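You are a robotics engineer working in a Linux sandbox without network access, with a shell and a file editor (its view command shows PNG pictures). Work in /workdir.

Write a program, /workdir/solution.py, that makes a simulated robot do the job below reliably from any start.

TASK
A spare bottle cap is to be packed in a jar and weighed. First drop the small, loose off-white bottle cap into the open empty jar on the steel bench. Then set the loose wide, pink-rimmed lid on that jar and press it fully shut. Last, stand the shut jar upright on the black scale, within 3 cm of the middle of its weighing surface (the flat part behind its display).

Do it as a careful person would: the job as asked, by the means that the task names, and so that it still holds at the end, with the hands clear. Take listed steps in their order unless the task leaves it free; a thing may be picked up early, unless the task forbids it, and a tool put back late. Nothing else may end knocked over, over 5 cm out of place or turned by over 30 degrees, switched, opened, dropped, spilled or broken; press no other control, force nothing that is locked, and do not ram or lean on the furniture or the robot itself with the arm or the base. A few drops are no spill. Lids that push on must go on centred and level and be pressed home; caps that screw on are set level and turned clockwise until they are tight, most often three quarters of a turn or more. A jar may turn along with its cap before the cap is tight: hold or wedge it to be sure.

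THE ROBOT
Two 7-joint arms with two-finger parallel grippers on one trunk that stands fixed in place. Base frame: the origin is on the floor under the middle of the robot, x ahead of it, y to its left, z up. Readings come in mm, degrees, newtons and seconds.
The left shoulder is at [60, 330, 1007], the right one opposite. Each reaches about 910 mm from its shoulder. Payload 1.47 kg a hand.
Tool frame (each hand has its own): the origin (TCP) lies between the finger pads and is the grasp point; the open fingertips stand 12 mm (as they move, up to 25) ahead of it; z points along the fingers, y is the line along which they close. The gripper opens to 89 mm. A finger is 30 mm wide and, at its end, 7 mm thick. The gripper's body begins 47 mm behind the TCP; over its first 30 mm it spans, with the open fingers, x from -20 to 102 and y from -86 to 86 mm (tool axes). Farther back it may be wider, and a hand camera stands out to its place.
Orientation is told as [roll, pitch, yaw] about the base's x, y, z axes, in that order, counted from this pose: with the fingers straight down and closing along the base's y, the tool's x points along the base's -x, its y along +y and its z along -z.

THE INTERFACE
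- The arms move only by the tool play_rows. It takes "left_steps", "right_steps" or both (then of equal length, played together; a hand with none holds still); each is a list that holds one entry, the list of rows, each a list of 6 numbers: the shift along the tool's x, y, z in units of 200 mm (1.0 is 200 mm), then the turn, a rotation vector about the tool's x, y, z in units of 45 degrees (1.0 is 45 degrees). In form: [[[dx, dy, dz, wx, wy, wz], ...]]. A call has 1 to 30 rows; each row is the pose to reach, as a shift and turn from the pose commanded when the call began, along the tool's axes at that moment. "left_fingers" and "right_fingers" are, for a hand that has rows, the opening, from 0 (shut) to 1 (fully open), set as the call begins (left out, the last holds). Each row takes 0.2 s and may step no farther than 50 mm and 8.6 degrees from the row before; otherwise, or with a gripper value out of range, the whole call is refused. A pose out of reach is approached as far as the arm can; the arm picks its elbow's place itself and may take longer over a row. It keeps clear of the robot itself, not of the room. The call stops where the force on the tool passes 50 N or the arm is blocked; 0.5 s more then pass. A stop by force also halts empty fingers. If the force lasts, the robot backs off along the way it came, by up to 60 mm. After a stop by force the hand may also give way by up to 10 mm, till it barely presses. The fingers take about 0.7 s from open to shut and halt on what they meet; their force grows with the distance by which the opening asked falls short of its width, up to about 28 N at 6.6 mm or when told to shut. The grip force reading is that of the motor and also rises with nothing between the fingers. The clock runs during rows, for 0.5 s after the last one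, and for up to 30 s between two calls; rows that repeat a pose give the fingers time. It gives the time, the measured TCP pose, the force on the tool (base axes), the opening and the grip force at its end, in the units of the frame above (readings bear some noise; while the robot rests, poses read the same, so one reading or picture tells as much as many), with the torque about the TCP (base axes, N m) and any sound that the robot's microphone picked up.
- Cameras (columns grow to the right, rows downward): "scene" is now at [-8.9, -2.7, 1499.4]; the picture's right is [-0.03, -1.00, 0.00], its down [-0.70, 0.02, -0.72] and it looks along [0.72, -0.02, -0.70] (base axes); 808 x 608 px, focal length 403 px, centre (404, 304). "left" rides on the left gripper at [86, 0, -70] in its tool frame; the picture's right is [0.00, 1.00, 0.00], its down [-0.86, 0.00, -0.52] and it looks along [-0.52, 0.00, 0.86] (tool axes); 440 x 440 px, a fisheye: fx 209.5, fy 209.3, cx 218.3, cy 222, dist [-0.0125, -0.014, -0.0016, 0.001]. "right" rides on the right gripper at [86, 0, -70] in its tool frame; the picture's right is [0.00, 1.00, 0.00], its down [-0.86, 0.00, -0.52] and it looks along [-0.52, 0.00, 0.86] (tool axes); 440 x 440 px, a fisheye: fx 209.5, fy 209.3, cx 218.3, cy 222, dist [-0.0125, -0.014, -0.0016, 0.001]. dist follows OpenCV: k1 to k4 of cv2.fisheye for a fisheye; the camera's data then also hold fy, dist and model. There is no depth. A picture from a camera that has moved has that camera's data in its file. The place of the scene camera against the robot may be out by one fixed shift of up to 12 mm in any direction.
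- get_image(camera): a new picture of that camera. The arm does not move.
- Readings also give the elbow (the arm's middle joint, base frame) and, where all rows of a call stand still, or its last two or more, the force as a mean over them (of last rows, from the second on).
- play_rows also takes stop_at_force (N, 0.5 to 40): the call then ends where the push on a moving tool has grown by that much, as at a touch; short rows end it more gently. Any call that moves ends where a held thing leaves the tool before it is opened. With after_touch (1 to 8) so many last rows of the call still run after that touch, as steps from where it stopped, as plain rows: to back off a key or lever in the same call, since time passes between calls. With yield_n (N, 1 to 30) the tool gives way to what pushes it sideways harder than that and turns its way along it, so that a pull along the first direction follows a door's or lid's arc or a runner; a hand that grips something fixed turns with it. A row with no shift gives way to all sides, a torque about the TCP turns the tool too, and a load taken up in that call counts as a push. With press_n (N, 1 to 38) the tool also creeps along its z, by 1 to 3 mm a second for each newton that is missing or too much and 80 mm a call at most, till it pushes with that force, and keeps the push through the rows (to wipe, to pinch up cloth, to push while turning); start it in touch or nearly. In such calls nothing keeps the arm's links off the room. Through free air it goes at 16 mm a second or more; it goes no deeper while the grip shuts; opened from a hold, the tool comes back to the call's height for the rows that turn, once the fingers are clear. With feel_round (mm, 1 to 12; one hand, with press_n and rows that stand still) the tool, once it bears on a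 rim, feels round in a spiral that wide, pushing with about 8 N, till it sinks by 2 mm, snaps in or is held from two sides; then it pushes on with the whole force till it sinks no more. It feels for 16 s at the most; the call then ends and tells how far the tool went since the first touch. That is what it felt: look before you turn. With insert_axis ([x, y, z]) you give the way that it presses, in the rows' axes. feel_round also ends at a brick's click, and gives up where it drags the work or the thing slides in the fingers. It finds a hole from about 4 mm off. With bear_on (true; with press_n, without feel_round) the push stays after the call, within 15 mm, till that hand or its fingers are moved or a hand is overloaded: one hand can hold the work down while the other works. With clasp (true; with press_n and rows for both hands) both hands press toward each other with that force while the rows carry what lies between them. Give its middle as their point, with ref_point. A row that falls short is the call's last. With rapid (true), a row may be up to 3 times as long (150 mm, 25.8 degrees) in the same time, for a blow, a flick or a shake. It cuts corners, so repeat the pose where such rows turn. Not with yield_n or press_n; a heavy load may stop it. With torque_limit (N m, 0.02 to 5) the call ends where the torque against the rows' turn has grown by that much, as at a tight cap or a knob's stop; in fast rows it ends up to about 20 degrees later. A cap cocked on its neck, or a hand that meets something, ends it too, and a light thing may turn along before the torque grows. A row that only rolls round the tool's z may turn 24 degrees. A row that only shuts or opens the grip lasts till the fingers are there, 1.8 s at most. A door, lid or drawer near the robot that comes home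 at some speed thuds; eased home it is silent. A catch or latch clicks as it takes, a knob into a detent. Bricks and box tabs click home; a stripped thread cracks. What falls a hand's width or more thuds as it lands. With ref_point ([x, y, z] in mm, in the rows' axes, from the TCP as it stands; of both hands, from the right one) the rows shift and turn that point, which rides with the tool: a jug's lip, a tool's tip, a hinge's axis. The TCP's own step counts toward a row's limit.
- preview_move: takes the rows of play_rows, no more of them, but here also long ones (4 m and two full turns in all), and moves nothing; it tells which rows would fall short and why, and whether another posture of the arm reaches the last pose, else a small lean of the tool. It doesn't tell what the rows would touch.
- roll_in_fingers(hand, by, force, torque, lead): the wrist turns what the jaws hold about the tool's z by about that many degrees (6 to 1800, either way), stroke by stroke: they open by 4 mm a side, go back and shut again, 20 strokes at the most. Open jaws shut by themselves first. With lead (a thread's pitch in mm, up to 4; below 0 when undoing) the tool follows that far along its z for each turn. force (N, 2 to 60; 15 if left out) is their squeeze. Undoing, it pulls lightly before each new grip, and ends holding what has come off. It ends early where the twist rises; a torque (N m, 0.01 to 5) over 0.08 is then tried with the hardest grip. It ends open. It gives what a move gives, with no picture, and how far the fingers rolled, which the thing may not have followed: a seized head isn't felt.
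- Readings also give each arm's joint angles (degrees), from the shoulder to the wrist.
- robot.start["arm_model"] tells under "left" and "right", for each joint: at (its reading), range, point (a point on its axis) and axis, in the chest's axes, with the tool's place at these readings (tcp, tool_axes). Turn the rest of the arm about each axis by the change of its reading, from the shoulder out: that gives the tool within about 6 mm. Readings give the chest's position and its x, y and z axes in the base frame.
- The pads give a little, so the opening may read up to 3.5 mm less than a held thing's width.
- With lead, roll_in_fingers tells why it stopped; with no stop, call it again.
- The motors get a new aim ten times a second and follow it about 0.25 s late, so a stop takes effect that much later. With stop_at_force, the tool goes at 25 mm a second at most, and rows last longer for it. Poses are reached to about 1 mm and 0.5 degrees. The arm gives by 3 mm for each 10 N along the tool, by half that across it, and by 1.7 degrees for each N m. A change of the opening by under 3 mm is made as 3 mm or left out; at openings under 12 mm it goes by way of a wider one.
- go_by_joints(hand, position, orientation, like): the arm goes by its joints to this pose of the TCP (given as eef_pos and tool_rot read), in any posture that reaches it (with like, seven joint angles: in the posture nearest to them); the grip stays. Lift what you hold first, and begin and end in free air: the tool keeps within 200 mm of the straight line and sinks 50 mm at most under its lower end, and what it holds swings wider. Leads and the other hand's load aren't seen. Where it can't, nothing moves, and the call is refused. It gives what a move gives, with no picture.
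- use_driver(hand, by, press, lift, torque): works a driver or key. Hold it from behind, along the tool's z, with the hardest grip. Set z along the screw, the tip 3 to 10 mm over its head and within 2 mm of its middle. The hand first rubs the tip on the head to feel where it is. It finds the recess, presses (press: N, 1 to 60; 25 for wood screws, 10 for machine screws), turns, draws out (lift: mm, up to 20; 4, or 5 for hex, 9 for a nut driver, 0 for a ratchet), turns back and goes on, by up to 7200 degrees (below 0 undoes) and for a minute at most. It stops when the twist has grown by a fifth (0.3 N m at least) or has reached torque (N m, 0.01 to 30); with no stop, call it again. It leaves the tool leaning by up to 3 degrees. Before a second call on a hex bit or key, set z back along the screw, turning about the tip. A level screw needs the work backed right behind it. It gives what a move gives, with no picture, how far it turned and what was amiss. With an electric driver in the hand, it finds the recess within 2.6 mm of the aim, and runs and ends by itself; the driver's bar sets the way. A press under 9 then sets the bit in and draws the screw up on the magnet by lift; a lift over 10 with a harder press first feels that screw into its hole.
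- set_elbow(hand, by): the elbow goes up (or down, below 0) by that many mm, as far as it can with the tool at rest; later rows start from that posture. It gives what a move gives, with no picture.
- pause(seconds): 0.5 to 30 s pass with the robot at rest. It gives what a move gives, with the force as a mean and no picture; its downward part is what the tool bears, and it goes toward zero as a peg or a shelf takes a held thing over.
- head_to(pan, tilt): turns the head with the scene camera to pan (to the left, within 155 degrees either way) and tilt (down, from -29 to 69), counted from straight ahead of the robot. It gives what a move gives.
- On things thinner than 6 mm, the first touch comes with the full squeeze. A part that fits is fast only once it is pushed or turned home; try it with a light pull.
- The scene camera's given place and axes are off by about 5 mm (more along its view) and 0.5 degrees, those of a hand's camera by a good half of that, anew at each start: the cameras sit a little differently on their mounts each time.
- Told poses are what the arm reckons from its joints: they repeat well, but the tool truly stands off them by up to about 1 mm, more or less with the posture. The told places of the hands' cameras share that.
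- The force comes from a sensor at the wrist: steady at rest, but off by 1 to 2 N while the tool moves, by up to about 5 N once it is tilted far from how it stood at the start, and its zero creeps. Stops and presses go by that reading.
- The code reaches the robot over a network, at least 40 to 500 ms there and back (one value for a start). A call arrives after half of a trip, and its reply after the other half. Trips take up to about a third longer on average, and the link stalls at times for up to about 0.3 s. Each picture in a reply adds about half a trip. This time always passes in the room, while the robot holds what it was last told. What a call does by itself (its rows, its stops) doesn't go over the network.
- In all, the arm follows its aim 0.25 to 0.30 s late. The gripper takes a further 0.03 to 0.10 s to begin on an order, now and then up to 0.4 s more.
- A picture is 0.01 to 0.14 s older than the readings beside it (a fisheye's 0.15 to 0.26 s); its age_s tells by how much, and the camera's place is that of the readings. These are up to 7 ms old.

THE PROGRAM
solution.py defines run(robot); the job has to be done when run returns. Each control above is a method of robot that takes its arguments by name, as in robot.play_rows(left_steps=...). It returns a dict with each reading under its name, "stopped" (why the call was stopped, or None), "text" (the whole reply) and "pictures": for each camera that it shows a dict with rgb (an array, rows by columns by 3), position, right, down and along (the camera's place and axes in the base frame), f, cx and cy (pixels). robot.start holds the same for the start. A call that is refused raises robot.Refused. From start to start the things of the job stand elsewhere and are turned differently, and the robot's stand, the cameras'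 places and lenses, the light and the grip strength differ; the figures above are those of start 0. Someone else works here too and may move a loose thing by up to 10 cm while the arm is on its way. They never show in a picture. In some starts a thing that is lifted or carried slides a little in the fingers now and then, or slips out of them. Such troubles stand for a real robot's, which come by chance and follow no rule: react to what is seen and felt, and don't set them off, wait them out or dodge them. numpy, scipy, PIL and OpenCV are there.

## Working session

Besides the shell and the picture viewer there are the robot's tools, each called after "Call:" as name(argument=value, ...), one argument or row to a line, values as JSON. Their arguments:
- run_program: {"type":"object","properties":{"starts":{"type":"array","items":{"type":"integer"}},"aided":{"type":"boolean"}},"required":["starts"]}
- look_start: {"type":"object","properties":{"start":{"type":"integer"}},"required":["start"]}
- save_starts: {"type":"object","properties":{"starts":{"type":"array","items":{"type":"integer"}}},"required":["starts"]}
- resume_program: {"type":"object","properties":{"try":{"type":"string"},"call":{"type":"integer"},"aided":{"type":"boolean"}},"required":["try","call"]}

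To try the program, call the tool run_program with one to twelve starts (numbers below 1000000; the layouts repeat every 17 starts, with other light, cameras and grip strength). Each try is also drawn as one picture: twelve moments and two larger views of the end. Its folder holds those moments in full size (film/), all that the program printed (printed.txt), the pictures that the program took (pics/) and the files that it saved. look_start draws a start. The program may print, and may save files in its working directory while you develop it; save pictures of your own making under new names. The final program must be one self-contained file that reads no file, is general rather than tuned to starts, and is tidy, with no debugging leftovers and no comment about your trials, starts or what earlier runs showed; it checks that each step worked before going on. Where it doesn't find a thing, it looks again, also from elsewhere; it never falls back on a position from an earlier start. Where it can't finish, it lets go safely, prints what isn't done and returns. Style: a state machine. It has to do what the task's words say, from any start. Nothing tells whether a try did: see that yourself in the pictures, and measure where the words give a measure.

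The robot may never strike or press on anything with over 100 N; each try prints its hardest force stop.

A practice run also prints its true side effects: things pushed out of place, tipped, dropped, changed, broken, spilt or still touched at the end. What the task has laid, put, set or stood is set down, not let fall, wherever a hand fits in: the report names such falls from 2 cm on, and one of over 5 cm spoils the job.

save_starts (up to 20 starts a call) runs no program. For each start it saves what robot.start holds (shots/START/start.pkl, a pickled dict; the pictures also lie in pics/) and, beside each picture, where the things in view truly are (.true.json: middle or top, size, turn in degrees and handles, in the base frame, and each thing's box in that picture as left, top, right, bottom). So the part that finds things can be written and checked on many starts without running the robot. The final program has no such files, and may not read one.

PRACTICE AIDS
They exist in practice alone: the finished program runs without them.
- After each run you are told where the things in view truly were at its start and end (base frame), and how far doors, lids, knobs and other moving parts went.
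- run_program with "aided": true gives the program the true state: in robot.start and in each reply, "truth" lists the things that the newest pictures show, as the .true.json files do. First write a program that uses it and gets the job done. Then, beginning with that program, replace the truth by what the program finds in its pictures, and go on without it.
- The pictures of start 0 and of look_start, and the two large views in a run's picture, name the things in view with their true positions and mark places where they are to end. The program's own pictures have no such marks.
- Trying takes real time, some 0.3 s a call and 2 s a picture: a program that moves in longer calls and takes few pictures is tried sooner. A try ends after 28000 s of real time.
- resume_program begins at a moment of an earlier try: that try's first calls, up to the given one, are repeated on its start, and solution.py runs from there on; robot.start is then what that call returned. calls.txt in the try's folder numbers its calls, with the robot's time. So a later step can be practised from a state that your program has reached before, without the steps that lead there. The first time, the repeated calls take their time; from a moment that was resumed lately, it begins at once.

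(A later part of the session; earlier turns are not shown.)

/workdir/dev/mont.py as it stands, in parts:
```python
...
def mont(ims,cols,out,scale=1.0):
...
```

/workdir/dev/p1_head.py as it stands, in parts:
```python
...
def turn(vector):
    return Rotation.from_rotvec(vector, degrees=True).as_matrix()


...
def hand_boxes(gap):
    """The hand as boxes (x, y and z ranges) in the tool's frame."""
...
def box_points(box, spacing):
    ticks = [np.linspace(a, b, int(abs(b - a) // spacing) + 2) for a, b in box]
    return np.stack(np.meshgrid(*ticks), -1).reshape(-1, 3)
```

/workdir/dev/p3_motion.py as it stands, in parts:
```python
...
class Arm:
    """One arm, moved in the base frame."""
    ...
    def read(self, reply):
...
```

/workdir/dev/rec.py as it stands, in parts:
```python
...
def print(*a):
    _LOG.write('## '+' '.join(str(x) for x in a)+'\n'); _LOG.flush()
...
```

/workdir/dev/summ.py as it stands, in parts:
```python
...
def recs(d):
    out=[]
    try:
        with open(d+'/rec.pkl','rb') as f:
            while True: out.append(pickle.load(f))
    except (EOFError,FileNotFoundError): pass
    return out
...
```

```bash
cd /workdir && cat dev/wrap_aided.py dev/collect.py dev/rec.py dev/summ.py dev/mont.py
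```

```text
# ---- practice wrapper: truth instead of vision, records pictures
class View:
    def __init__(self, picture, bench, arm=None):
        self.truth=dict(TRUTH); self.bench=bench
    def find(self,name,near=None,within=None):
        n={'cap':'aloe gel cap','jar':'used cream jar','lid':'lid','shut jar':'used cream jar'}[name]
        t=self.truth.get(n); return None if t is None else np.array(t['centre'][:2])
    def find_scale(self,near=None):
        t=self.truth.get('kitchen scale pan'); return (np.array(t['top'][:2])-18*heading(t['yaw']+90),t['yaw']+90)
    def find_bottles(self): return [np.array(self.truth[n]['centre'][:2]) for n in ('mouthwash bottle','shampoo bottle') if n in self.truth]
    def rim(self,xy): return self.find('jar')
    def cap_in_jar(self,xy): return distance(self.find('cap'),xy)<22
def run(robot):
    """data collection with truth"""
    R,L=Arm(robot,'right'),Arm(robot,'left'); B=880.
    def pic(a,tag=None):
        robot.get_image(camera=a.hand if a else 'scene'); return View(None,B)
    def named(tag,a):
        g={'pic':pic,'a':a}; exec(f"def {tag}(): return pic(a)",g); return g[tag]()
    R.park(); L.park(); robot.head_to(pan=-3,tilt=45)
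    v=named('survey',None)
    def obst(v,skip=()):
        o=[Obstacle(b,40,B+218) for b in v.find_bottles()]
        sc=v.find_scale(); o.append(Obstacle(sc[0],0,B+21,SCALE_HALF,sc[1]))
        for n,r,h in (('cap',18,26),('lid',36,10),('jar',36,54)):
            if n not in skip: o.append(Obstacle(v.find(n),r,B+h))
        return o
    def lean_for(a,pts):
        for lean in (0,6,9,12,15,18,22):
            if all(a.reaches(at(p,z),ax(a,p,lean)) for p,z in pts): return lean
        return 22
    def ax(a,p,lean): return tool_axes(a.bearing(p)+a.side*(25 if lean==0 else 15),lean)
    def go(a,goal,axes,v,cruise,skip=(),gap=None):
        a.follow(plan_route(a,goal,axes,cruise,a.outline(a.gap,a.load),obst(v,skip)),step=20 if a.load else 30,gap=gap)
    def over(a,name,lean,v,gap,tag):
        for k in range(3):
            p=v.find(name); A=ax(a,p,lean)
            go(a,at(p,B+25)-A[:,2]*0+[0,0,0]+np.r_[-20*heading(a.bearing(p)),90],A,v,B+105,gap=gap); v=named(tag,a)
            if distance(v.find(name),p)<8: break
        return v,v.find(name),A
    def guard(f):
        for k in range(3):
            try: return f()
            except Trouble as e:
                print('TROUBLE',e)
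                for a in (R,L):
                    if not a.parked:
                        named('trouble',a); a.load=None; a.move(at(a.aim,max(a.aim[2],B+110)),gap=OPEN_GAP); named('trouble_up',a)
    def cap():
        v=View(None,B); j=v.find('jar'); lean=lean_for(R,[(j,B+112)])
        v,p,A=over(R,'cap',lean,v,60,'cap_high')
        g=grip_place(p,B+12,A,31); R.move(g+40*UP,A); v=named('cap_hover',R)
        if distance(v.find('cap'),p)>6: raise Trouble('moved')
        R.lower(g[2],step=4); named('cap_grip',R); R.grip('cap',15.5,at(p,B),7); R.rise(10)
        A=ax(R,j,lean); g=grip_place(j,B+51,A,31)
        go(R,g+20*UP-A[:,1]*75,A,v,g[2]-30,('cap',)); v=named('jar_side_cap',R); j=v.find('jar'); g=grip_place(j,B+51,A,31)
        R.move(g+20*UP); v=named('jar_over_cap',R)
        if distance(v.find('jar'),j)>4: g=grip_place(v.find('jar'),B+51,A,31); R.move(g+20*UP)
        R.lower(g[2]); R.set_gap(42); R.rise(30); R.set_gap(OPEN_GAP); named('cap_in_low',R); R.rise(30); named('cap_in_high',R)
    def lid():
        v=View(None,B); j=v.find('jar'); lean=lean_for(R,[(j,B+95)])
        v,p,A=over(R,'lid',lean,v,OPEN_GAP,'lid_high')
        g=grip_place(p,B+1.5,A,72)
        R.move(g+62*UP+A[:,1]*70); named('lid_side',R); R.move(g+62*UP); R.move(g+22*UP); v=named('lid_hover',R)
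        if distance(v.find('lid'),p)>4: raise Trouble('moved')
        R.lower(g[2]-12); zb=R.place[2]-tip_depth(A,R.gap); print('bench',zb)
        g=grip_place(p,zb+1.0,A,72); R.move(g); named('lid_grip',R); R.grip('lid',36,at(p,zb),3); named('lid_ref',R); R.rise(8)
        A=ax(R,j,lean); off=A@R.load.foot
        go(R,at(j,zb+59)-off-A[:,1]*88,A,v,zb+9-off[2],('lid','cap')); v=named('jar_side_lid',R); j=v.find('jar')
        R.move(at(j,zb+57)-off); v=named('jar_over_lid',R); j=v.find('jar')
        for k,d in enumerate([(0,0)]+list(around(6)*1.1)+list(around(10)*2.0)):
            R.settle(at(j+d,zb+52)-off,A); R.lower(zb+40-off[2],force=1.5,step=1); z=R.foot()[2]-zb
            print('tap',np.round(R.foot()-at(j,zb),2))
            if k==0: named('lid_tap',R)
            if z<46.5: break
            R.rise(3)
        named('lid_seated',R); j=R.foot()[:2]; R.set_gap(OPEN_GAP); R.rise(32); named('lid_on',R); R.set_gap(0)
        g=grip_place(j,zb+60,A,0,0); g[:2]-=A[:2,0]*(14 if lean else 0); R.move(g); R.lower(g[2]-15,step=1); print('top',R.place[2]-tip_depth(A,0)-zb)
        for f in (12,18,24,30,36):
            R.lower(R.place[2]-40,force=f,step=1.5); h=R.heard; print('press',f,R.place[2]-tip_depth(A,0)-zb,R.force,h)
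            R.move(g)
            if h: break
        R.lower(g[2]-15,step=1); print('top',R.place[2]-tip_depth(A,0)-zb); R.rise(40); R.set_gap(OPEN_GAP); named('lid_shut',R)
    def jar():
        v=View(None,B); s,yaw=v.find_scale(); pan=s+18*heading(yaw); j=v.find('jar'); lean=lean_for(L,[(j,B+115),(pan,B+100)])
        go(L,at(s-[110,20],B+160),ax(L,s,0),v,B+150); named('scale_high',L)
        v,p,A=over(L,'jar',lean,v,OPEN_GAP,'shut_high')
        g=grip_place(p,B+28,A,72,20); L.move(g+40*UP); v=named('shut_hover',L)
        if distance(v.find('jar'),p)>4: raise Trouble('moved')
        L.lower(g[2],step=4); named('shut_grip',L); L.grip('jar',36,at(p,B),4); named('shut_ref',L); L.rise(10); named('shut_lift',L)
        A=ax(L,pan,lean); off=A@L.load.foot
        go(L,at(pan,B+28)-off,A,v,B+9-off[2],('lid','cap','jar')); named('over_scale',L)
        L.lower(B+8-off[2],force=2,step=1); print('set at',L.foot()[2]-B); L.set_gap(OPEN_GAP); L.rise(45); named('on_scale',L)
        go(L,at(s-[110,20],B+160),ax(L,s,0),v,B+150,('lid','cap','jar')); named('on_scale_high',L)
    R.move(*R.gate(v.find('cap')[1]+60),step=40); named('gate',R)
    guard(cap); guard(lid)
    R.move(*R.gate(R.place[1])); R.park(); named('survey_shut',None)
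    L.move(*L.gate(100),step=40); named('gate_left',L)
    guard(jar)
    L.move(*L.gate(L.place[1])); L.park(); named('survey_end',None)
# ---- practice wrapper: logging
import pickle as _pk, sys as _sys, builtins as _bi
TRUTH={}; _REC=[]; _LOG=open('log.txt','w')
def print(*a):
    _LOG.write('## '+' '.join(str(x) for x in a)+'\n'); _LOG.flush()
class _Spy:
    def __init__(s,r): s._r=r; s.start=r.start; s.Refused=r.Refused; s.n=0; s.last=r.start; s._t(r.start)
    def _t(s,rep):
        for t in rep.get('truth') or []:
            if t['name']=='lid' and t['size'][0]<60: continue
            TRUTH[t['name']]=t
    def __getattr__(s,name):
        f=getattr(s._r,name)
        def call(**kw):
            stack=[]; fr=_sys._getframe(1)
            while fr and fr.f_code.co_name!='run':
                stack.append(fr.f_code.co_name); fr=fr.f_back
            tag='/'.join(stack[::-1][-5:])
            rep=f(**kw); s.n+=1; s._t(rep)
            if name=='get_image':
                c=kw['camera']; tr={t['name'] if t['name']!='lid' or t['size'][0]>60 else 'mlid':t for t in rep.get('truth') or []}
                rd={k:v for k,v in s.last.items() if k.startswith(c+'_') or k=='clock'}
                _pk.dump(dict(n=s.n,tag=tag,cam=c,pic=rep['pictures'][c],truth=tr,alltruth=dict(TRUTH),read=rd),open('rec.pkl','ab'))
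                _LOG.write(f"{s.n} {tag} PIC {c} "+' '.join(f"{k[-3:]}{tr[k]['centre']}t{tr[k].get('tilt')}" for k in ('aloe gel cap','lid','used cream jar','kitchen scale') if k in tr).replace('.0','')+'\n')
            else:
                s.last=rep
                h='left' if 'left_steps' in kw or kw.get('hand')=='left' else 'right'
                _LOG.write(f"{s.n} {tag} t{rep['clock']} {h[0]} {rep[h+'_eef_pos']} {rep[h+'_tool_rot']} F{rep[h+'_force']} g{rep[h+'_finger_gap']} {'STOP '+rep['stopped'][:90] if rep['stopped'] else ''} {rep.get('heard') or ''}\n")
            _LOG.flush()
            return rep
        return call
_run=run
def run(robot): _run(_Spy(robot))
import sys,glob,re,pickle,numpy as np
def recs(d):
    out=[]
    try:
        with open(d+'/rec.pkl','rb') as f:
            while True: out.append(pickle.load(f))
    except (EOFError,FileNotFoundError): pass
    return out
if __name__=='__main__':
    for d in sorted(glob.glob(f'/workdir/runs/{sys.argv[1]}_start*'),key=lambda x:int(x.split('start')[1])):
        L=open(d+'/log.txt').read().split('\n')
        print(d.split('/')[-1],' | '.join(re.sub(r'(\.\d)\d+',r'\1',l[3:]) for l in L if l.startswith('##'))[:int(sys.argv[2]) if len(sys.argv)>2 else 700])
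import sys,cv2,numpy as np
def mont(ims,cols,out,scale=1.0):
    ims=[cv2.resize(i,None,fx=scale,fy=scale,interpolation=cv2.INTER_CUBIC if scale>1 else cv2.INTER_AREA) if scale!=1 else i for i in ims]
    h=max(i.shape[0] for i in ims); w=max(i.shape[1] for i in ims)
    rows=(len(ims)+cols-1)//cols
    M=np.zeros((rows*h,cols*w,3),np.uint8)
    for k,i in enumerate(ims):
        if i.ndim==2: i=np.dstack([i]*3)
        M[k//cols*h:k//cols*h+i.shape[0],k%cols*w:k%cols*w+i.shape[1]]=i
    cv2.imwrite(out,M)
if __name__=='__main__':
    out,cols,scale=sys.argv[1],int(sys.argv[2]),float(sys.argv[3])
    mont([cv2.imread(f) for f in sys.argv[4:]],cols,out,scale)
```

```bash
cd /workdir && python3 dev/summ.py 010 900; cat > dev/show.py <<'E'
import sys,cv2,numpy as np
sys.path.insert(0,'/workdir/dev')
from summ import recs
from mont import mont
d=sys.argv[1]; R=recs('/workdir/runs/'+d)
pats=sys.argv[2].split(',')
ims=[]
for r in R:
    t=r['tag']
    if any(p in t.split('/') for p in pats) or pats==['hand'] and r['cam']!='scene':
        im=cv2.cvtColor(r['pic']['rgb'],cv2.COLOR_RGB2BGR).copy()
        cv2.putText(im,f"{r['n']} "+t.split('/')[-2 if len(t.split('/'))>1 else -1],(4,430),0,0.6,(0,255,255),1)
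        ims.append(im)
mont(ims,int(sys.argv[3]),'/workdir/pics/show.png',float(sys.argv[4]))
print(len(ims))
E
python3 dev/show.py 010_start20 hand 6 0.7
```

```text
010_start7 bench 880.4 | tap [-0.1 -0.0 44.5] | top 54.2 | press 12 53.0 [0.4 0.7 0.8] snap | top 53.0 | set at 17.7
010_start18 bench 880.4 | tap [ 2.8e-01 -2.0e-02  4.8e+01] | tap [ 1.1 -0.2 48.9 ] | tap [ 0.3  0.5 48.9 ] | tap [-0.3  0.7 49.  ] | tap [-1.3e+00 -3.0e-02  4.8e+01] | tap [-0.6 -1.2 49.0] | tap [ 0.5 -1.1 48.9 ] | tap [ 1.7  0.3 49.  ] | tap [ 1.7  1.1 48.8 ] | tap [ 1.0  2.1 48.9 ] | tap [-0.9  2.3 48.9 ] | tap [-1.1  1.2 48.9 ] | tap [-1.8 -0.2 49.1 ] | tap [-1.6 -1.3 48.8 ] | tap [-0.6 -1.3 48.8 ] | tap [ 0.6 -2.0 48.9 ] | tap [ 1.8 -0.8 48.9 ] | top 57.9 | press 12 57.8 [ 0.1 -0.6  2. ]  | press 18 52.4 [-0.4 -0.4  2.6] snap | top 52.7 | set at 17.8
010_start19 bench 880.2 | tap [-0.5  0.2 44.4 ] | top 53.6 | press 12 52.6 [0.3 0.  0.3] snap | top 52.8 | set at 27.2
010_start20 bench 880.4 | tap [-0.4 -0.0 49.2] | tap [ 1.5  0.2 48.9] | tap [ 0.6  1.3 49.0] | tap [-0.6  1.2 49.  ] | tap [-0.6 -0.2 49.3] | tap [-0.3 -0.6 44.8 ] | top 53.8 | press 12 52.8 [ 0.3 -0.4  0.2] snap | top 52.5 | set at 18.2
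010_start21 bench 880.4 | tap [ 0.4  0.3 44.5 ] | top 53.9 | press 12 52.6 [0.1 0.1 1.6] snap | top 52.6 | set at 17.6
010_start22 bench 880.3 | tap [ 0.2  0.2 45.8 ] | top 53.7 | press 12 52.7 [-0.1  0.1  0.4] snap | top 52.5 | set at 17.8
010_start23 bench 881.0 | tap [ 0.5 -0.4  44.3 ] | top 53.9 | press 12 52.5 [-0.2  0.2  0.9] snap | top 52.5 | set at 18.0
010_start25 bench 880.2 | tap [ 0.0 -0.1 44.4 ] | top 53.9 | press 12 52.8 [0.1 0.1 0.7] snap | top 52.6 | set at 18.1
29
```

View /workdir/pics/show.png

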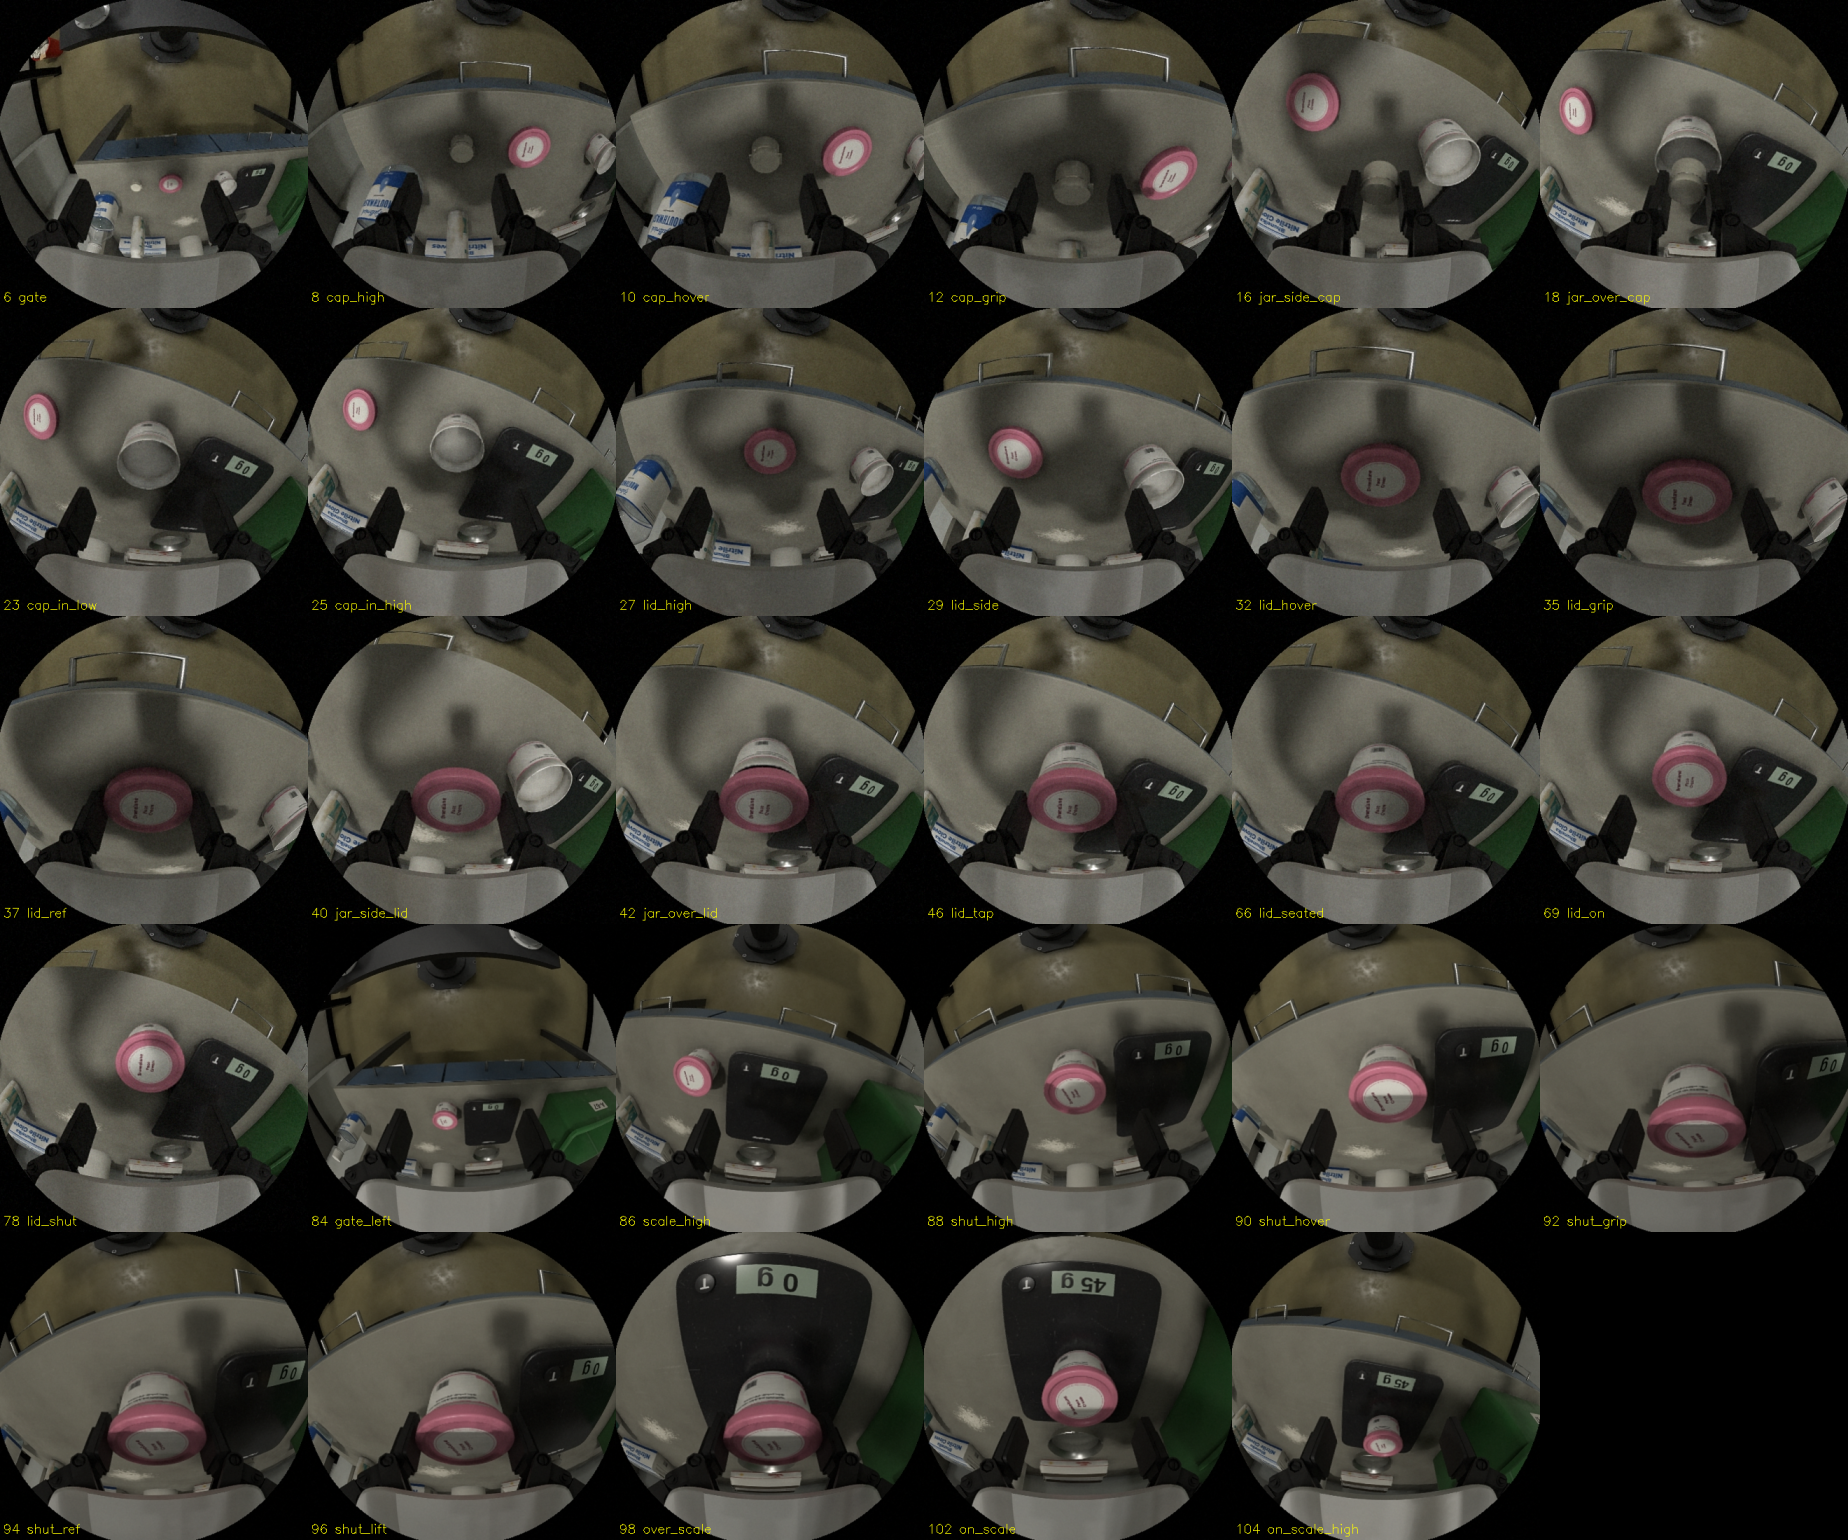

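```bash
cd /workdir && cat > dev/show2.py <<'E'
import sys,cv2,numpy as np,glob
sys.path.insert(0,'/workdir/dev')
from summ import recs
from mont import mont
pats=sys.argv[2].split(',')
x0,y0,x1,y1=map(int,sys.argv[5].split(',')) if len(sys.argv)>5 else (0,0,9999,9999)
ims=[]
for p in pats:
  for d in sorted(sum([glob.glob('/workdir/runs/'+g) for g in sys.argv[1].split(',')],[])):
    for r in recs(d):
        t=r['tag']
        if p in t.split('/'):
            im=cv2.cvtColor(r['pic']['rgb'],cv2.COLOR_RGB2BGR)[y0:y1,x0:x1].copy()
            cv2.putText(im,d.split('start')[-1]+' '+p,(4,12),0,0.4,(0,255,255),1)
            ims.append(im); break
mont(ims,int(sys.argv[3]),'/workdir/pics/show.png',float(sys.argv[4]))
print(len(ims))
E
python3 dev/show2.py '010*' cap_high,cap_hover,cap_in_low,cap_in_high 8 1.4 140,140,300,300
```

```text
32
```

View /workdir/pics/show.png

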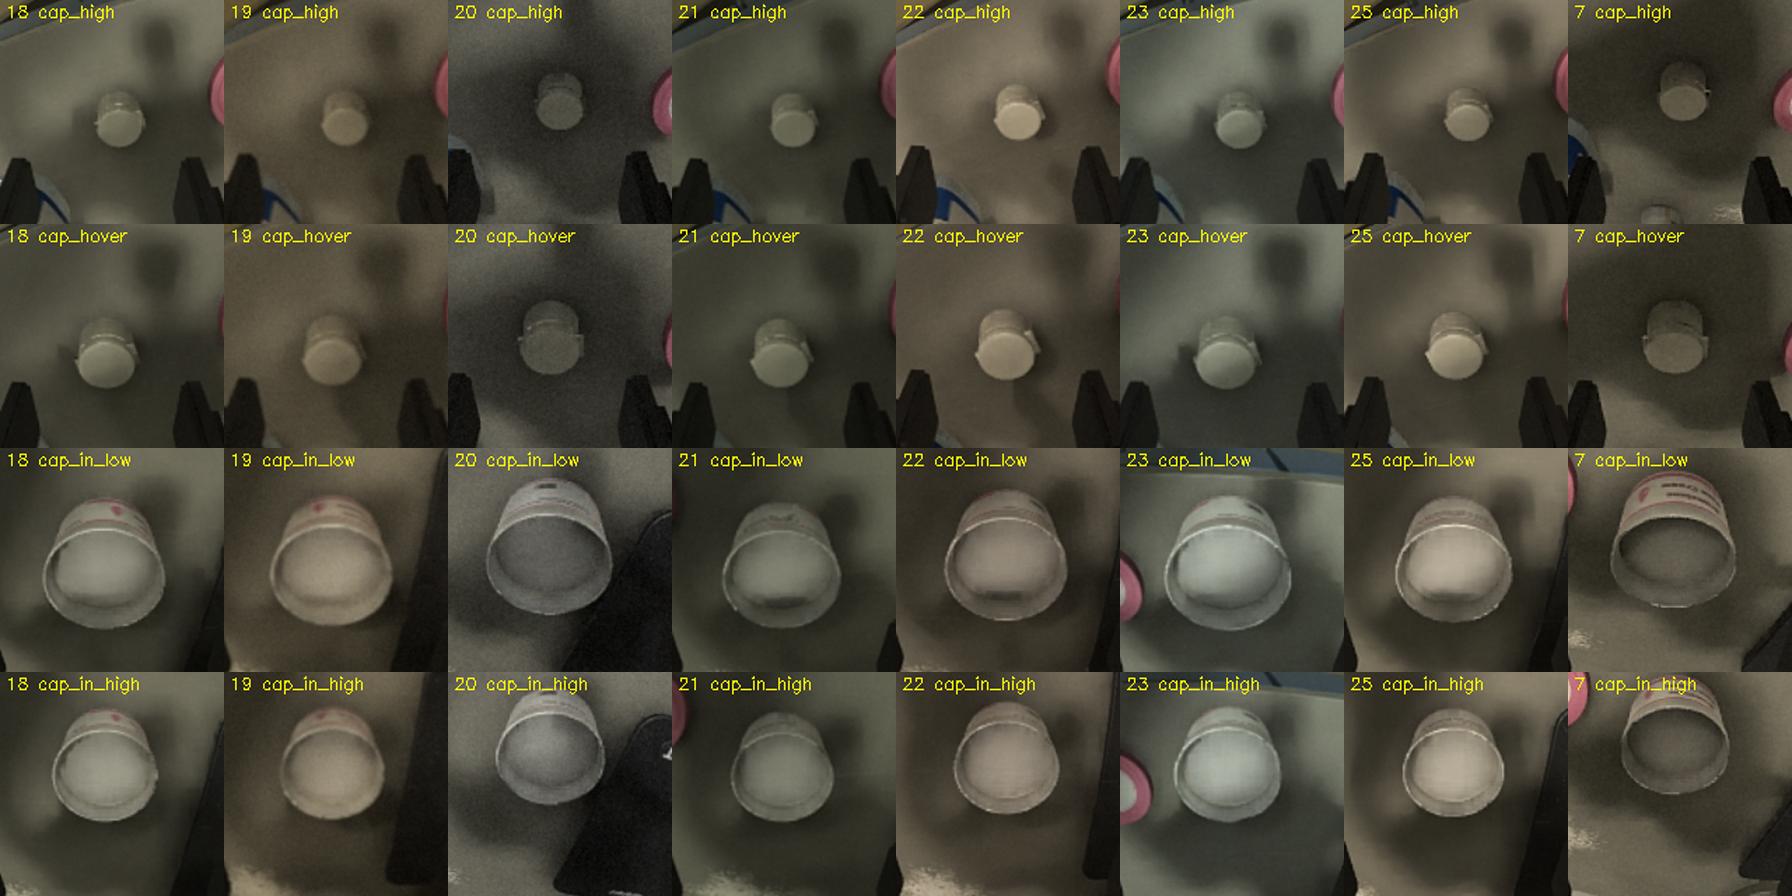

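```bash
cd /workdir && for s in 18 20 21 22; do grep -E "jar_over_cap|cap_in_low|cap_in_high|lid_high|survey_end" runs/010_start$s/log.txt | cut -c1-220; tail -5 runs/010_start$s/printed.txt | cut -c1-600; done; python3 dev/show2.py '010_start2[0-3]' jar_side_cap,cap_in_high,jar_side_lid 4 1.0; ls runs/010_start20 runs/010_start20/film
```

```text
18 guard/cap/named/jar_over_cap/pic PIC right cap[585, -24, 948]t1 lid[580, -160, 885]t0 jar[585, -23, 905]t0 ale[648, 140, 889]t0
23 guard/cap/named/cap_in_low/pic PIC right cap[587, -36, 893]t0 lid[580, -160, 885]t0 jar[585, -23, 905]t0 ale[648, 140, 889]t0
25 guard/cap/named/cap_in_high/pic PIC right cap[587, -36, 893]t0 lid[580, -160, 885]t0 jar[585, -23, 905]t0 ale[648, 140, 889]t0
27 lid/over/named/lid_high/pic PIC right cap[587, -36, 893]t0 lid[580, -160, 885]t0 jar[585, -23, 905]t0 ale[648, 140, 889]t0
150 named/survey_end/pic PIC scene jar[667, 139, 923]t0
18 guard/cap/named/jar_over_cap/pic PIC right cap[628, 41, 949]t5 lid[630, -121, 885]t0 jar[631, 42, 905]t0 ale[698, 179, 889]t0
23 guard/cap/named/cap_in_low/pic PIC right cap[634, 38, 893]t0 lid[630, -121, 885]t0 jar[631, 42, 905]t0 ale[698, 179, 889]t0
25 guard/cap/named/cap_in_high/pic PIC right cap[634, 38, 893]t0 lid[630, -121, 885]t0 jar[631, 42, 905]t0 ale[698, 179, 889]t0
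27 lid/over/named/lid_high/pic PIC right cap[634, 38, 893]t0 lid[630, -121, 885]t0 jar[631, 42, 905]t0 ale[698, 179, 889]t0
108 named/survey_end/pic PIC scene jar[716, 179, 923]t0
20 guard/cap/named/jar_over_cap/pic PIC right cap[622, -100, 948]t1 lid[580, -199, 885]t0 jar[622, -97, 905]t0 ale[648, 101, 889]t0
25 guard/cap/named/cap_in_low/pic PIC right cap[630, -88, 893]t0 lid[580, -199, 885]t0 jar[622, -97, 905]t0 ale[648, 101, 889]t0
27 guard/cap/named/cap_in_high/pic PIC right cap[630, -88, 893]t0 lid[580, -199, 885]t0 jar[622, -97, 905]t0 ale[648, 101, 889]t0
29 lid/over/named/lid_high/pic PIC right cap[630, -88, 893]t0 lid[580, -199, 885]t0 jar[622, -97, 905]t0 ale[648, 101, 889]t0
90 named/survey_end/pic PIC scene jar[666, 100, 923]t0
19 guard/cap/named/jar_over_cap/pic PIC right cap[616, -80, 948]t0 lid[580, -221, 885]t0 jar[616, -78, 905]t0 ale[648, 79, 889]t0
24 guard/cap/named/cap_in_low/pic PIC right cap[613, -70, 893]t0 lid[580, -221, 885]t0 jar[616, -78, 905]t0 ale[648, 79, 889]t0
26 guard/cap/named/cap_in_high/pic PIC right cap[613, -70, 893]t0 lid[580, -221, 885]t0 jar[616, -78, 905]t0 ale[648, 79, 889]t0
28 lid/over/named/lid_high/pic PIC right cap[613, -70, 893]t0 lid[580, -221, 885]t0 jar[616, -78, 905]t0 ale[648, 79, 889]t0
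89 named/survey_end/pic PIC scene jar[666, 79, 923]t0
12
runs/010_start20:
calls.txt
film
film.png
log.txt
pics
printed.txt
rec.pkl
solution.py

runs/010_start20/film:
00_0s.png
01_6s.png
02_25s.png
03_36s.png
04_58s.png
05_69s.png
06_87s.png
07_97s.png
08_116s.png
09_127s.png
10_152s.png
11_159s.png
```

View /workdir/pics/show.png

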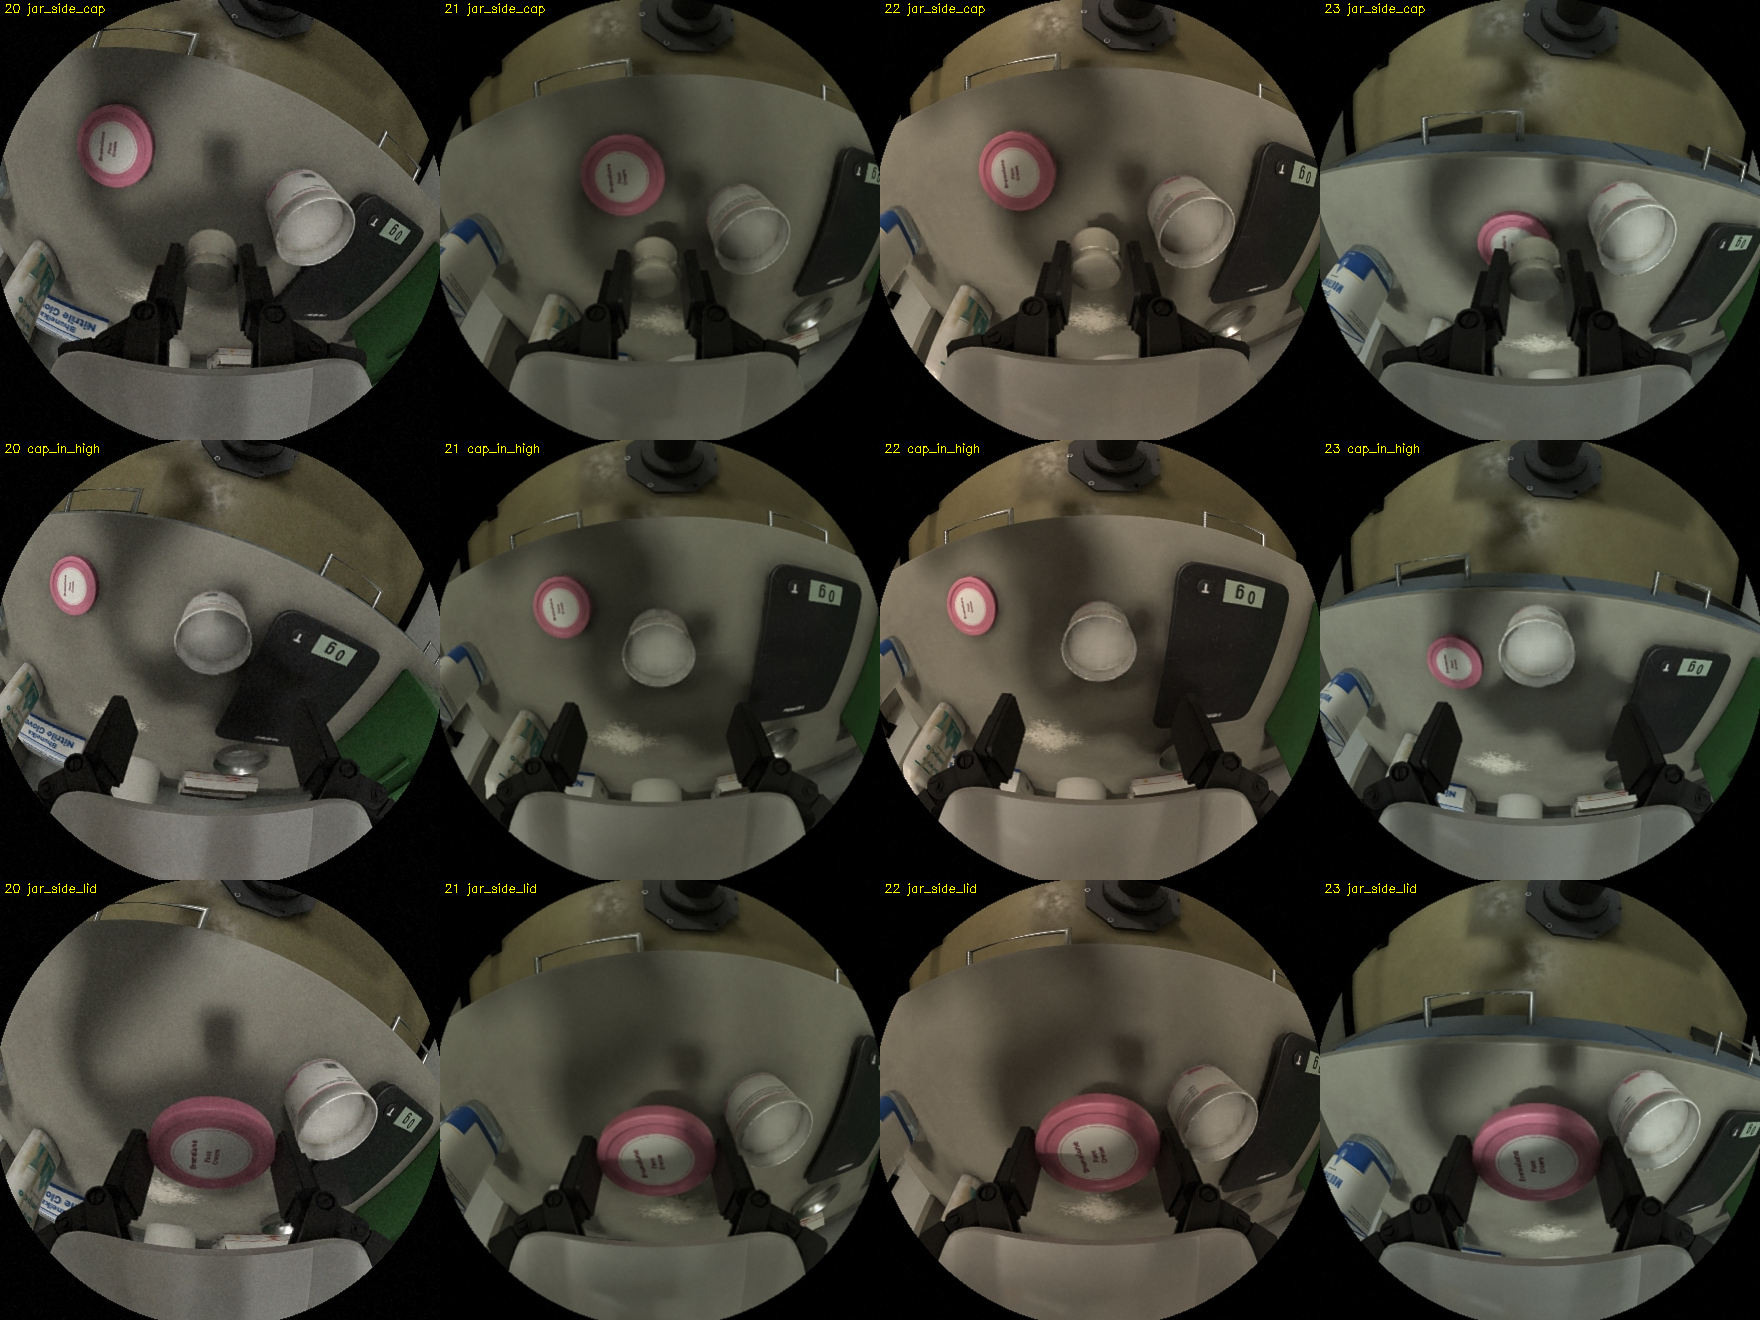

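```bash
cd /workdir && python3 dev/show2.py '010*' survey 3 1.3 200,150,660,380
```

```text
8
```

View /workdir/pics/show.png

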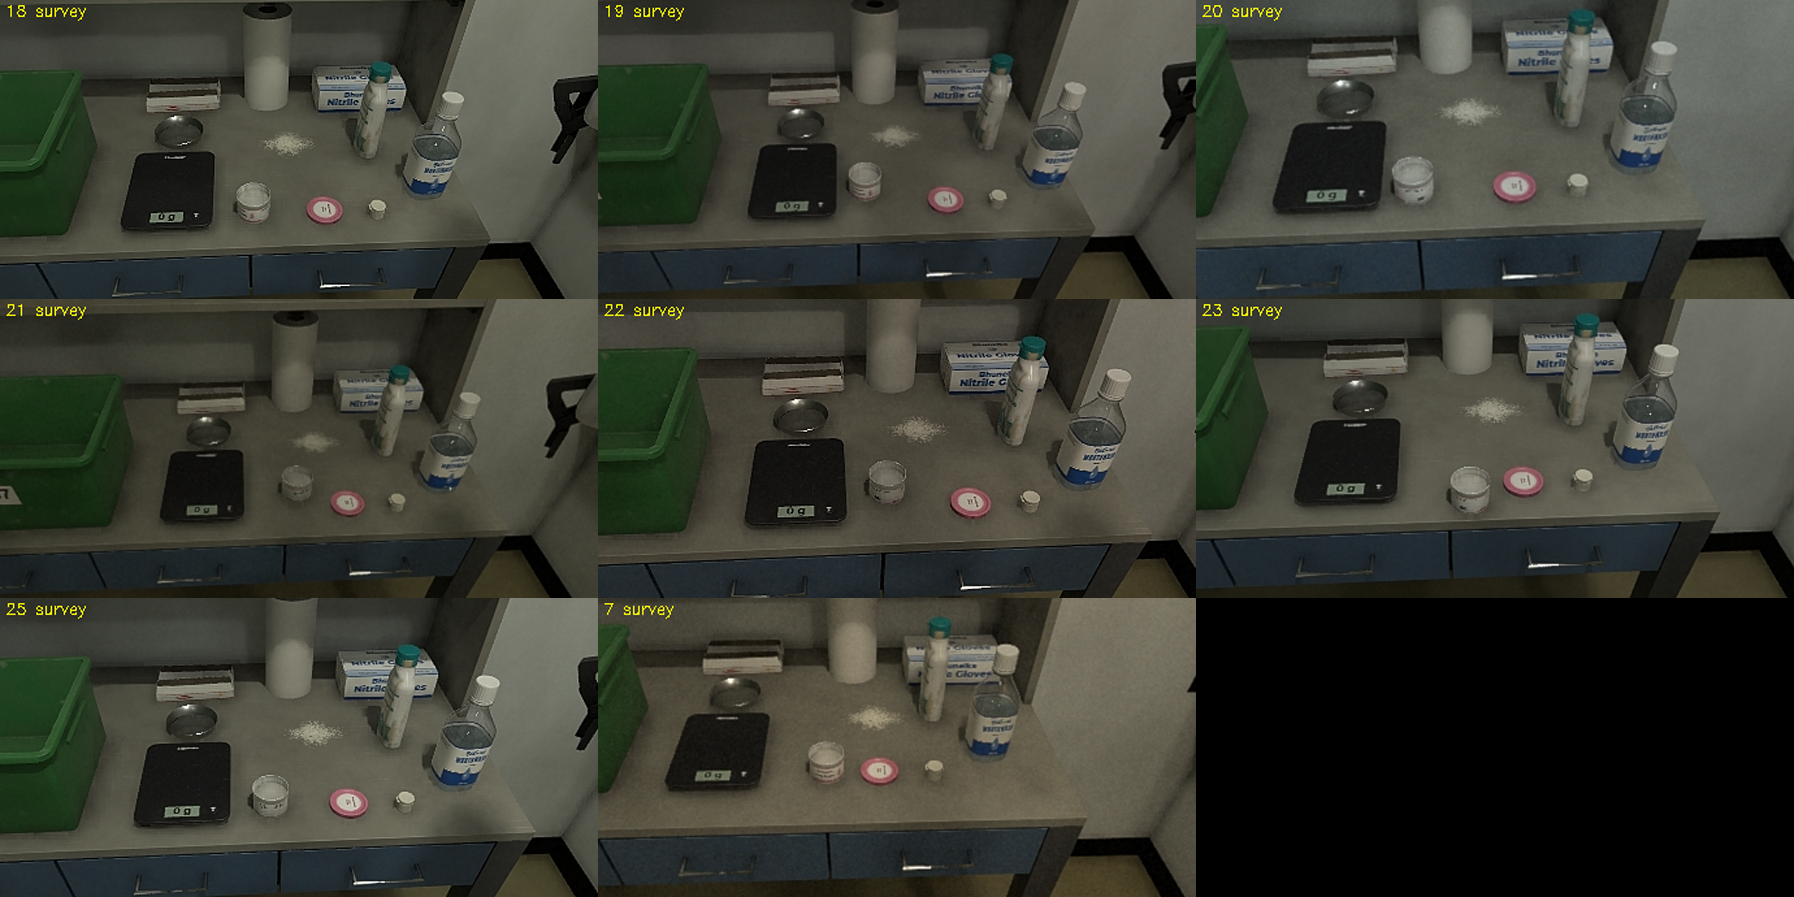

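```bash
cd /workdir && cat > dev/p2_vision.py <<'E'
# ---------------------------------------------------------------- seeing

class View:
    """A picture in which places of the base frame can be looked up."""

    def __init__(self, picture, bench, arm=None):
        self.picture, self.bench = picture, bench
        self.told_eye = np.array(picture["position"], float)
        self.told_axes = np.array([picture[key] for key in ("right", "down", "along")], float).T
        self.correct(arm.mount if arm else np.zeros(6))
        rgb = cv2.GaussianBlur(np.asarray(picture["rgb"], np.float32), (0, 0), 0.6) + 6.0
        red, green, blue = np.moveaxis(np.log(rgb), -1, 0)
        self.channels = {"light": np.log(rgb.mean(-1)), "pink": red - green,
                         "blue": blue - red, "white": green}
        if arm:
            hidden = self.hidden_by(arm)
            for channel in self.channels.values():
                channel[hidden] = np.nan

    def correct(self, mount):
        """Shift and turn the camera, along its own axes, from where it is told to be."""
        self.eye = self.told_eye + self.told_axes @ mount[:3]
        self.axes = self.told_axes @ turn(mount[3:])

    def pixels(self, points):
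        """The columns and rows at which points appear."""
        lens = self.picture
        x, y, z = np.moveaxis((points - self.eye) @ self.axes, -1, 0)
        if lens.get("model") == "fisheye":
            across = np.hypot(x, y) + 1e-9
            angle = np.minimum(np.arctan2(across, z), 1.6)
            scale = angle * np.polyval([*lens["dist"][::-1], 1.0], angle * angle) / across
        else:
            scale = 1.0 / np.maximum(z, 1e-3)
        return lens["cx"] + lens["f"] * scale * x, lens["cy"] + lens.get("fy", lens["f"]) * scale * y

    def hidden_by(self, arm):
        """The pixels that show the hand itself or lie outside the lens."""
        height, width = self.channels["light"].shape
        hidden = np.ones((height, width), np.uint8)
        cv2.circle(hidden, (width // 2, height // 2), width // 2 - 4, 0, -1)
        for box in hand_boxes(arm.gap):
            if box[0][1] < 60 and box[2][1] > -60:
                points = box_points(box, 20.0) @ arm.axes.T + arm.place
                pixels = np.stack(self.pixels(points), -1).astype(np.int32)
                cv2.fillConvexPoly(hidden, cv2.convexHull(pixels), 1)
        return cv2.dilate(hidden, np.ones((7, 7), np.uint8)) > 0

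    def sample(self, channel, xy, height):
        """A channel at places `height` above the bench; NaN where they are not seen."""
        z = np.broadcast_to(self.bench + height, xy.shape[:-1])
        columns, rows = self.pixels(np.concatenate([xy, z[..., None]], -1))
        return ndimage.map_coordinates(self.channels[channel], [rows, columns], order=1, cval=np.nan)
E
cat > dev/vt.py <<'E'
import sys,glob,pickle,time
sys.path.insert(0,'/workdir/dev')
from summ import recs
from mont import mont
exec(open('/workdir/dev/p1_head.py').read()); exec(open('/workdir/dev/p2_vision.py').read()); exec(open('/workdir/dev/p3_motion.py').read())
class FakeRobot: pass
def armof(r):
    if r['cam']=='scene': return None
    f=FakeRobot(); f.start=r['read']; return Arm(f,r['cam'])
def tagof(r):
    t=r['tag'].split('/'); return t[-2] if len(t)>1 else t[0]
def allrecs(globs=('009_start0','010*')):
    for d in sorted(sum([glob.glob('/workdir/runs/'+g) for g in globs],[])):
        for r in recs(d):
            r['start']=d.split('/')[-1]; r['t']=tagof(r); yield r
def view(r,bench=880.): return View(r['pic'],bench,armof(r))
def rect(v,xy,h,half,step,ch=None):
    t=np.arange(-half,half+step/2,step); g=np.stack(np.meshgrid(t,t,indexing='ij'),-1)[::-1,::-1]+xy[:2]
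    if ch: return v.sample(ch,g,h)
    c,r=v.pixels(np.concatenate([g,np.full(g.shape[:2]+(1,),v.bench+h)],-1))
    return cv2.remap(cv2.cvtColor(v.picture['rgb'],cv2.COLOR_RGB2BGR),c.astype('f4'),r.astype('f4'),cv2.INTER_CUBIC)
def norm(im):
    im=im.astype('f4'); return np.clip(im*230/np.percentile(im,99.5),0,255).astype('u1')
E
cat > /tmp/a.py <<'E'
exec(open('/workdir/dev/vt.py').read())
R=list(allrecs())
r=[x for x in R if x['t']=='cap_high'][0]; print({k:v for k,v in r['pic'].items() if k!='rgb'}); print(r['truth']['used cream jar'],r['truth']['aloe gel cap'])
r=[x for x in R if x['t']=='survey'][0]; print({k:v for k,v in r['pic'].items() if k!='rgb'})
ims=[]
for t in ('cap_high','jar_side_cap','jar_side_lid','lid_shut'):
  for r in [x for x in R if x['t']==t][3:7]:
    v=view(r); im=cv2.cvtColor(r['pic']['rgb'],cv2.COLOR_RGB2BGR).copy(); m=np.isnan(v.channels['light']); im[m]=im[m]//2+np.uint8([60,0,0]); ims.append(im)
mont(ims,4,'/workdir/pics/show.png',0.8)
E
python3 /tmp/a.py
```

```text
{'position': array([ 467. , -230. , 1065.2]), 'right': array([ 2.786e-01,  9.604e-01, -2.000e-04]), 'down': array([ 0.8239, -0.2388,  0.5138]), 'along': array([ 0.4935, -0.1434, -0.8579]), 'f': 209.5, 'cx': 218.3, 'cy': 222.0, 'fy': 209.3, 'dist': array([-0.0125, -0.014 , -0.0016,  0.001 ]), 'model': 'fisheye', 'age_s': 0.231}
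{'name': 'used cream jar', 'centre': [547.0, -4.0, 905.0], 'size': [64.0, 64.0, 49.0], 'yaw': -95.0, 'tilt': 0, 'foot_top_z': [880.0, 929.0]} {'name': 'aloe gel cap', 'centre': [570.0, -252.0, 889.0], 'size': [31.0, 30.0, 18.0], 'yaw': 180.0, 'tilt': 0, 'foot_top_z': [880.0, 898.0]}
{'position': array([  -9.7,   -4.6, 1498.1]), 'right': array([-0.0507, -0.9987,  0.    ]), 'down': array([-0.706 ,  0.0358, -0.7073]), 'along': array([ 0.7064, -0.0358, -0.7069]), 'f': 402.8, 'cx': 404.0, 'cy': 304.0, 'age_s': 0.054}
```

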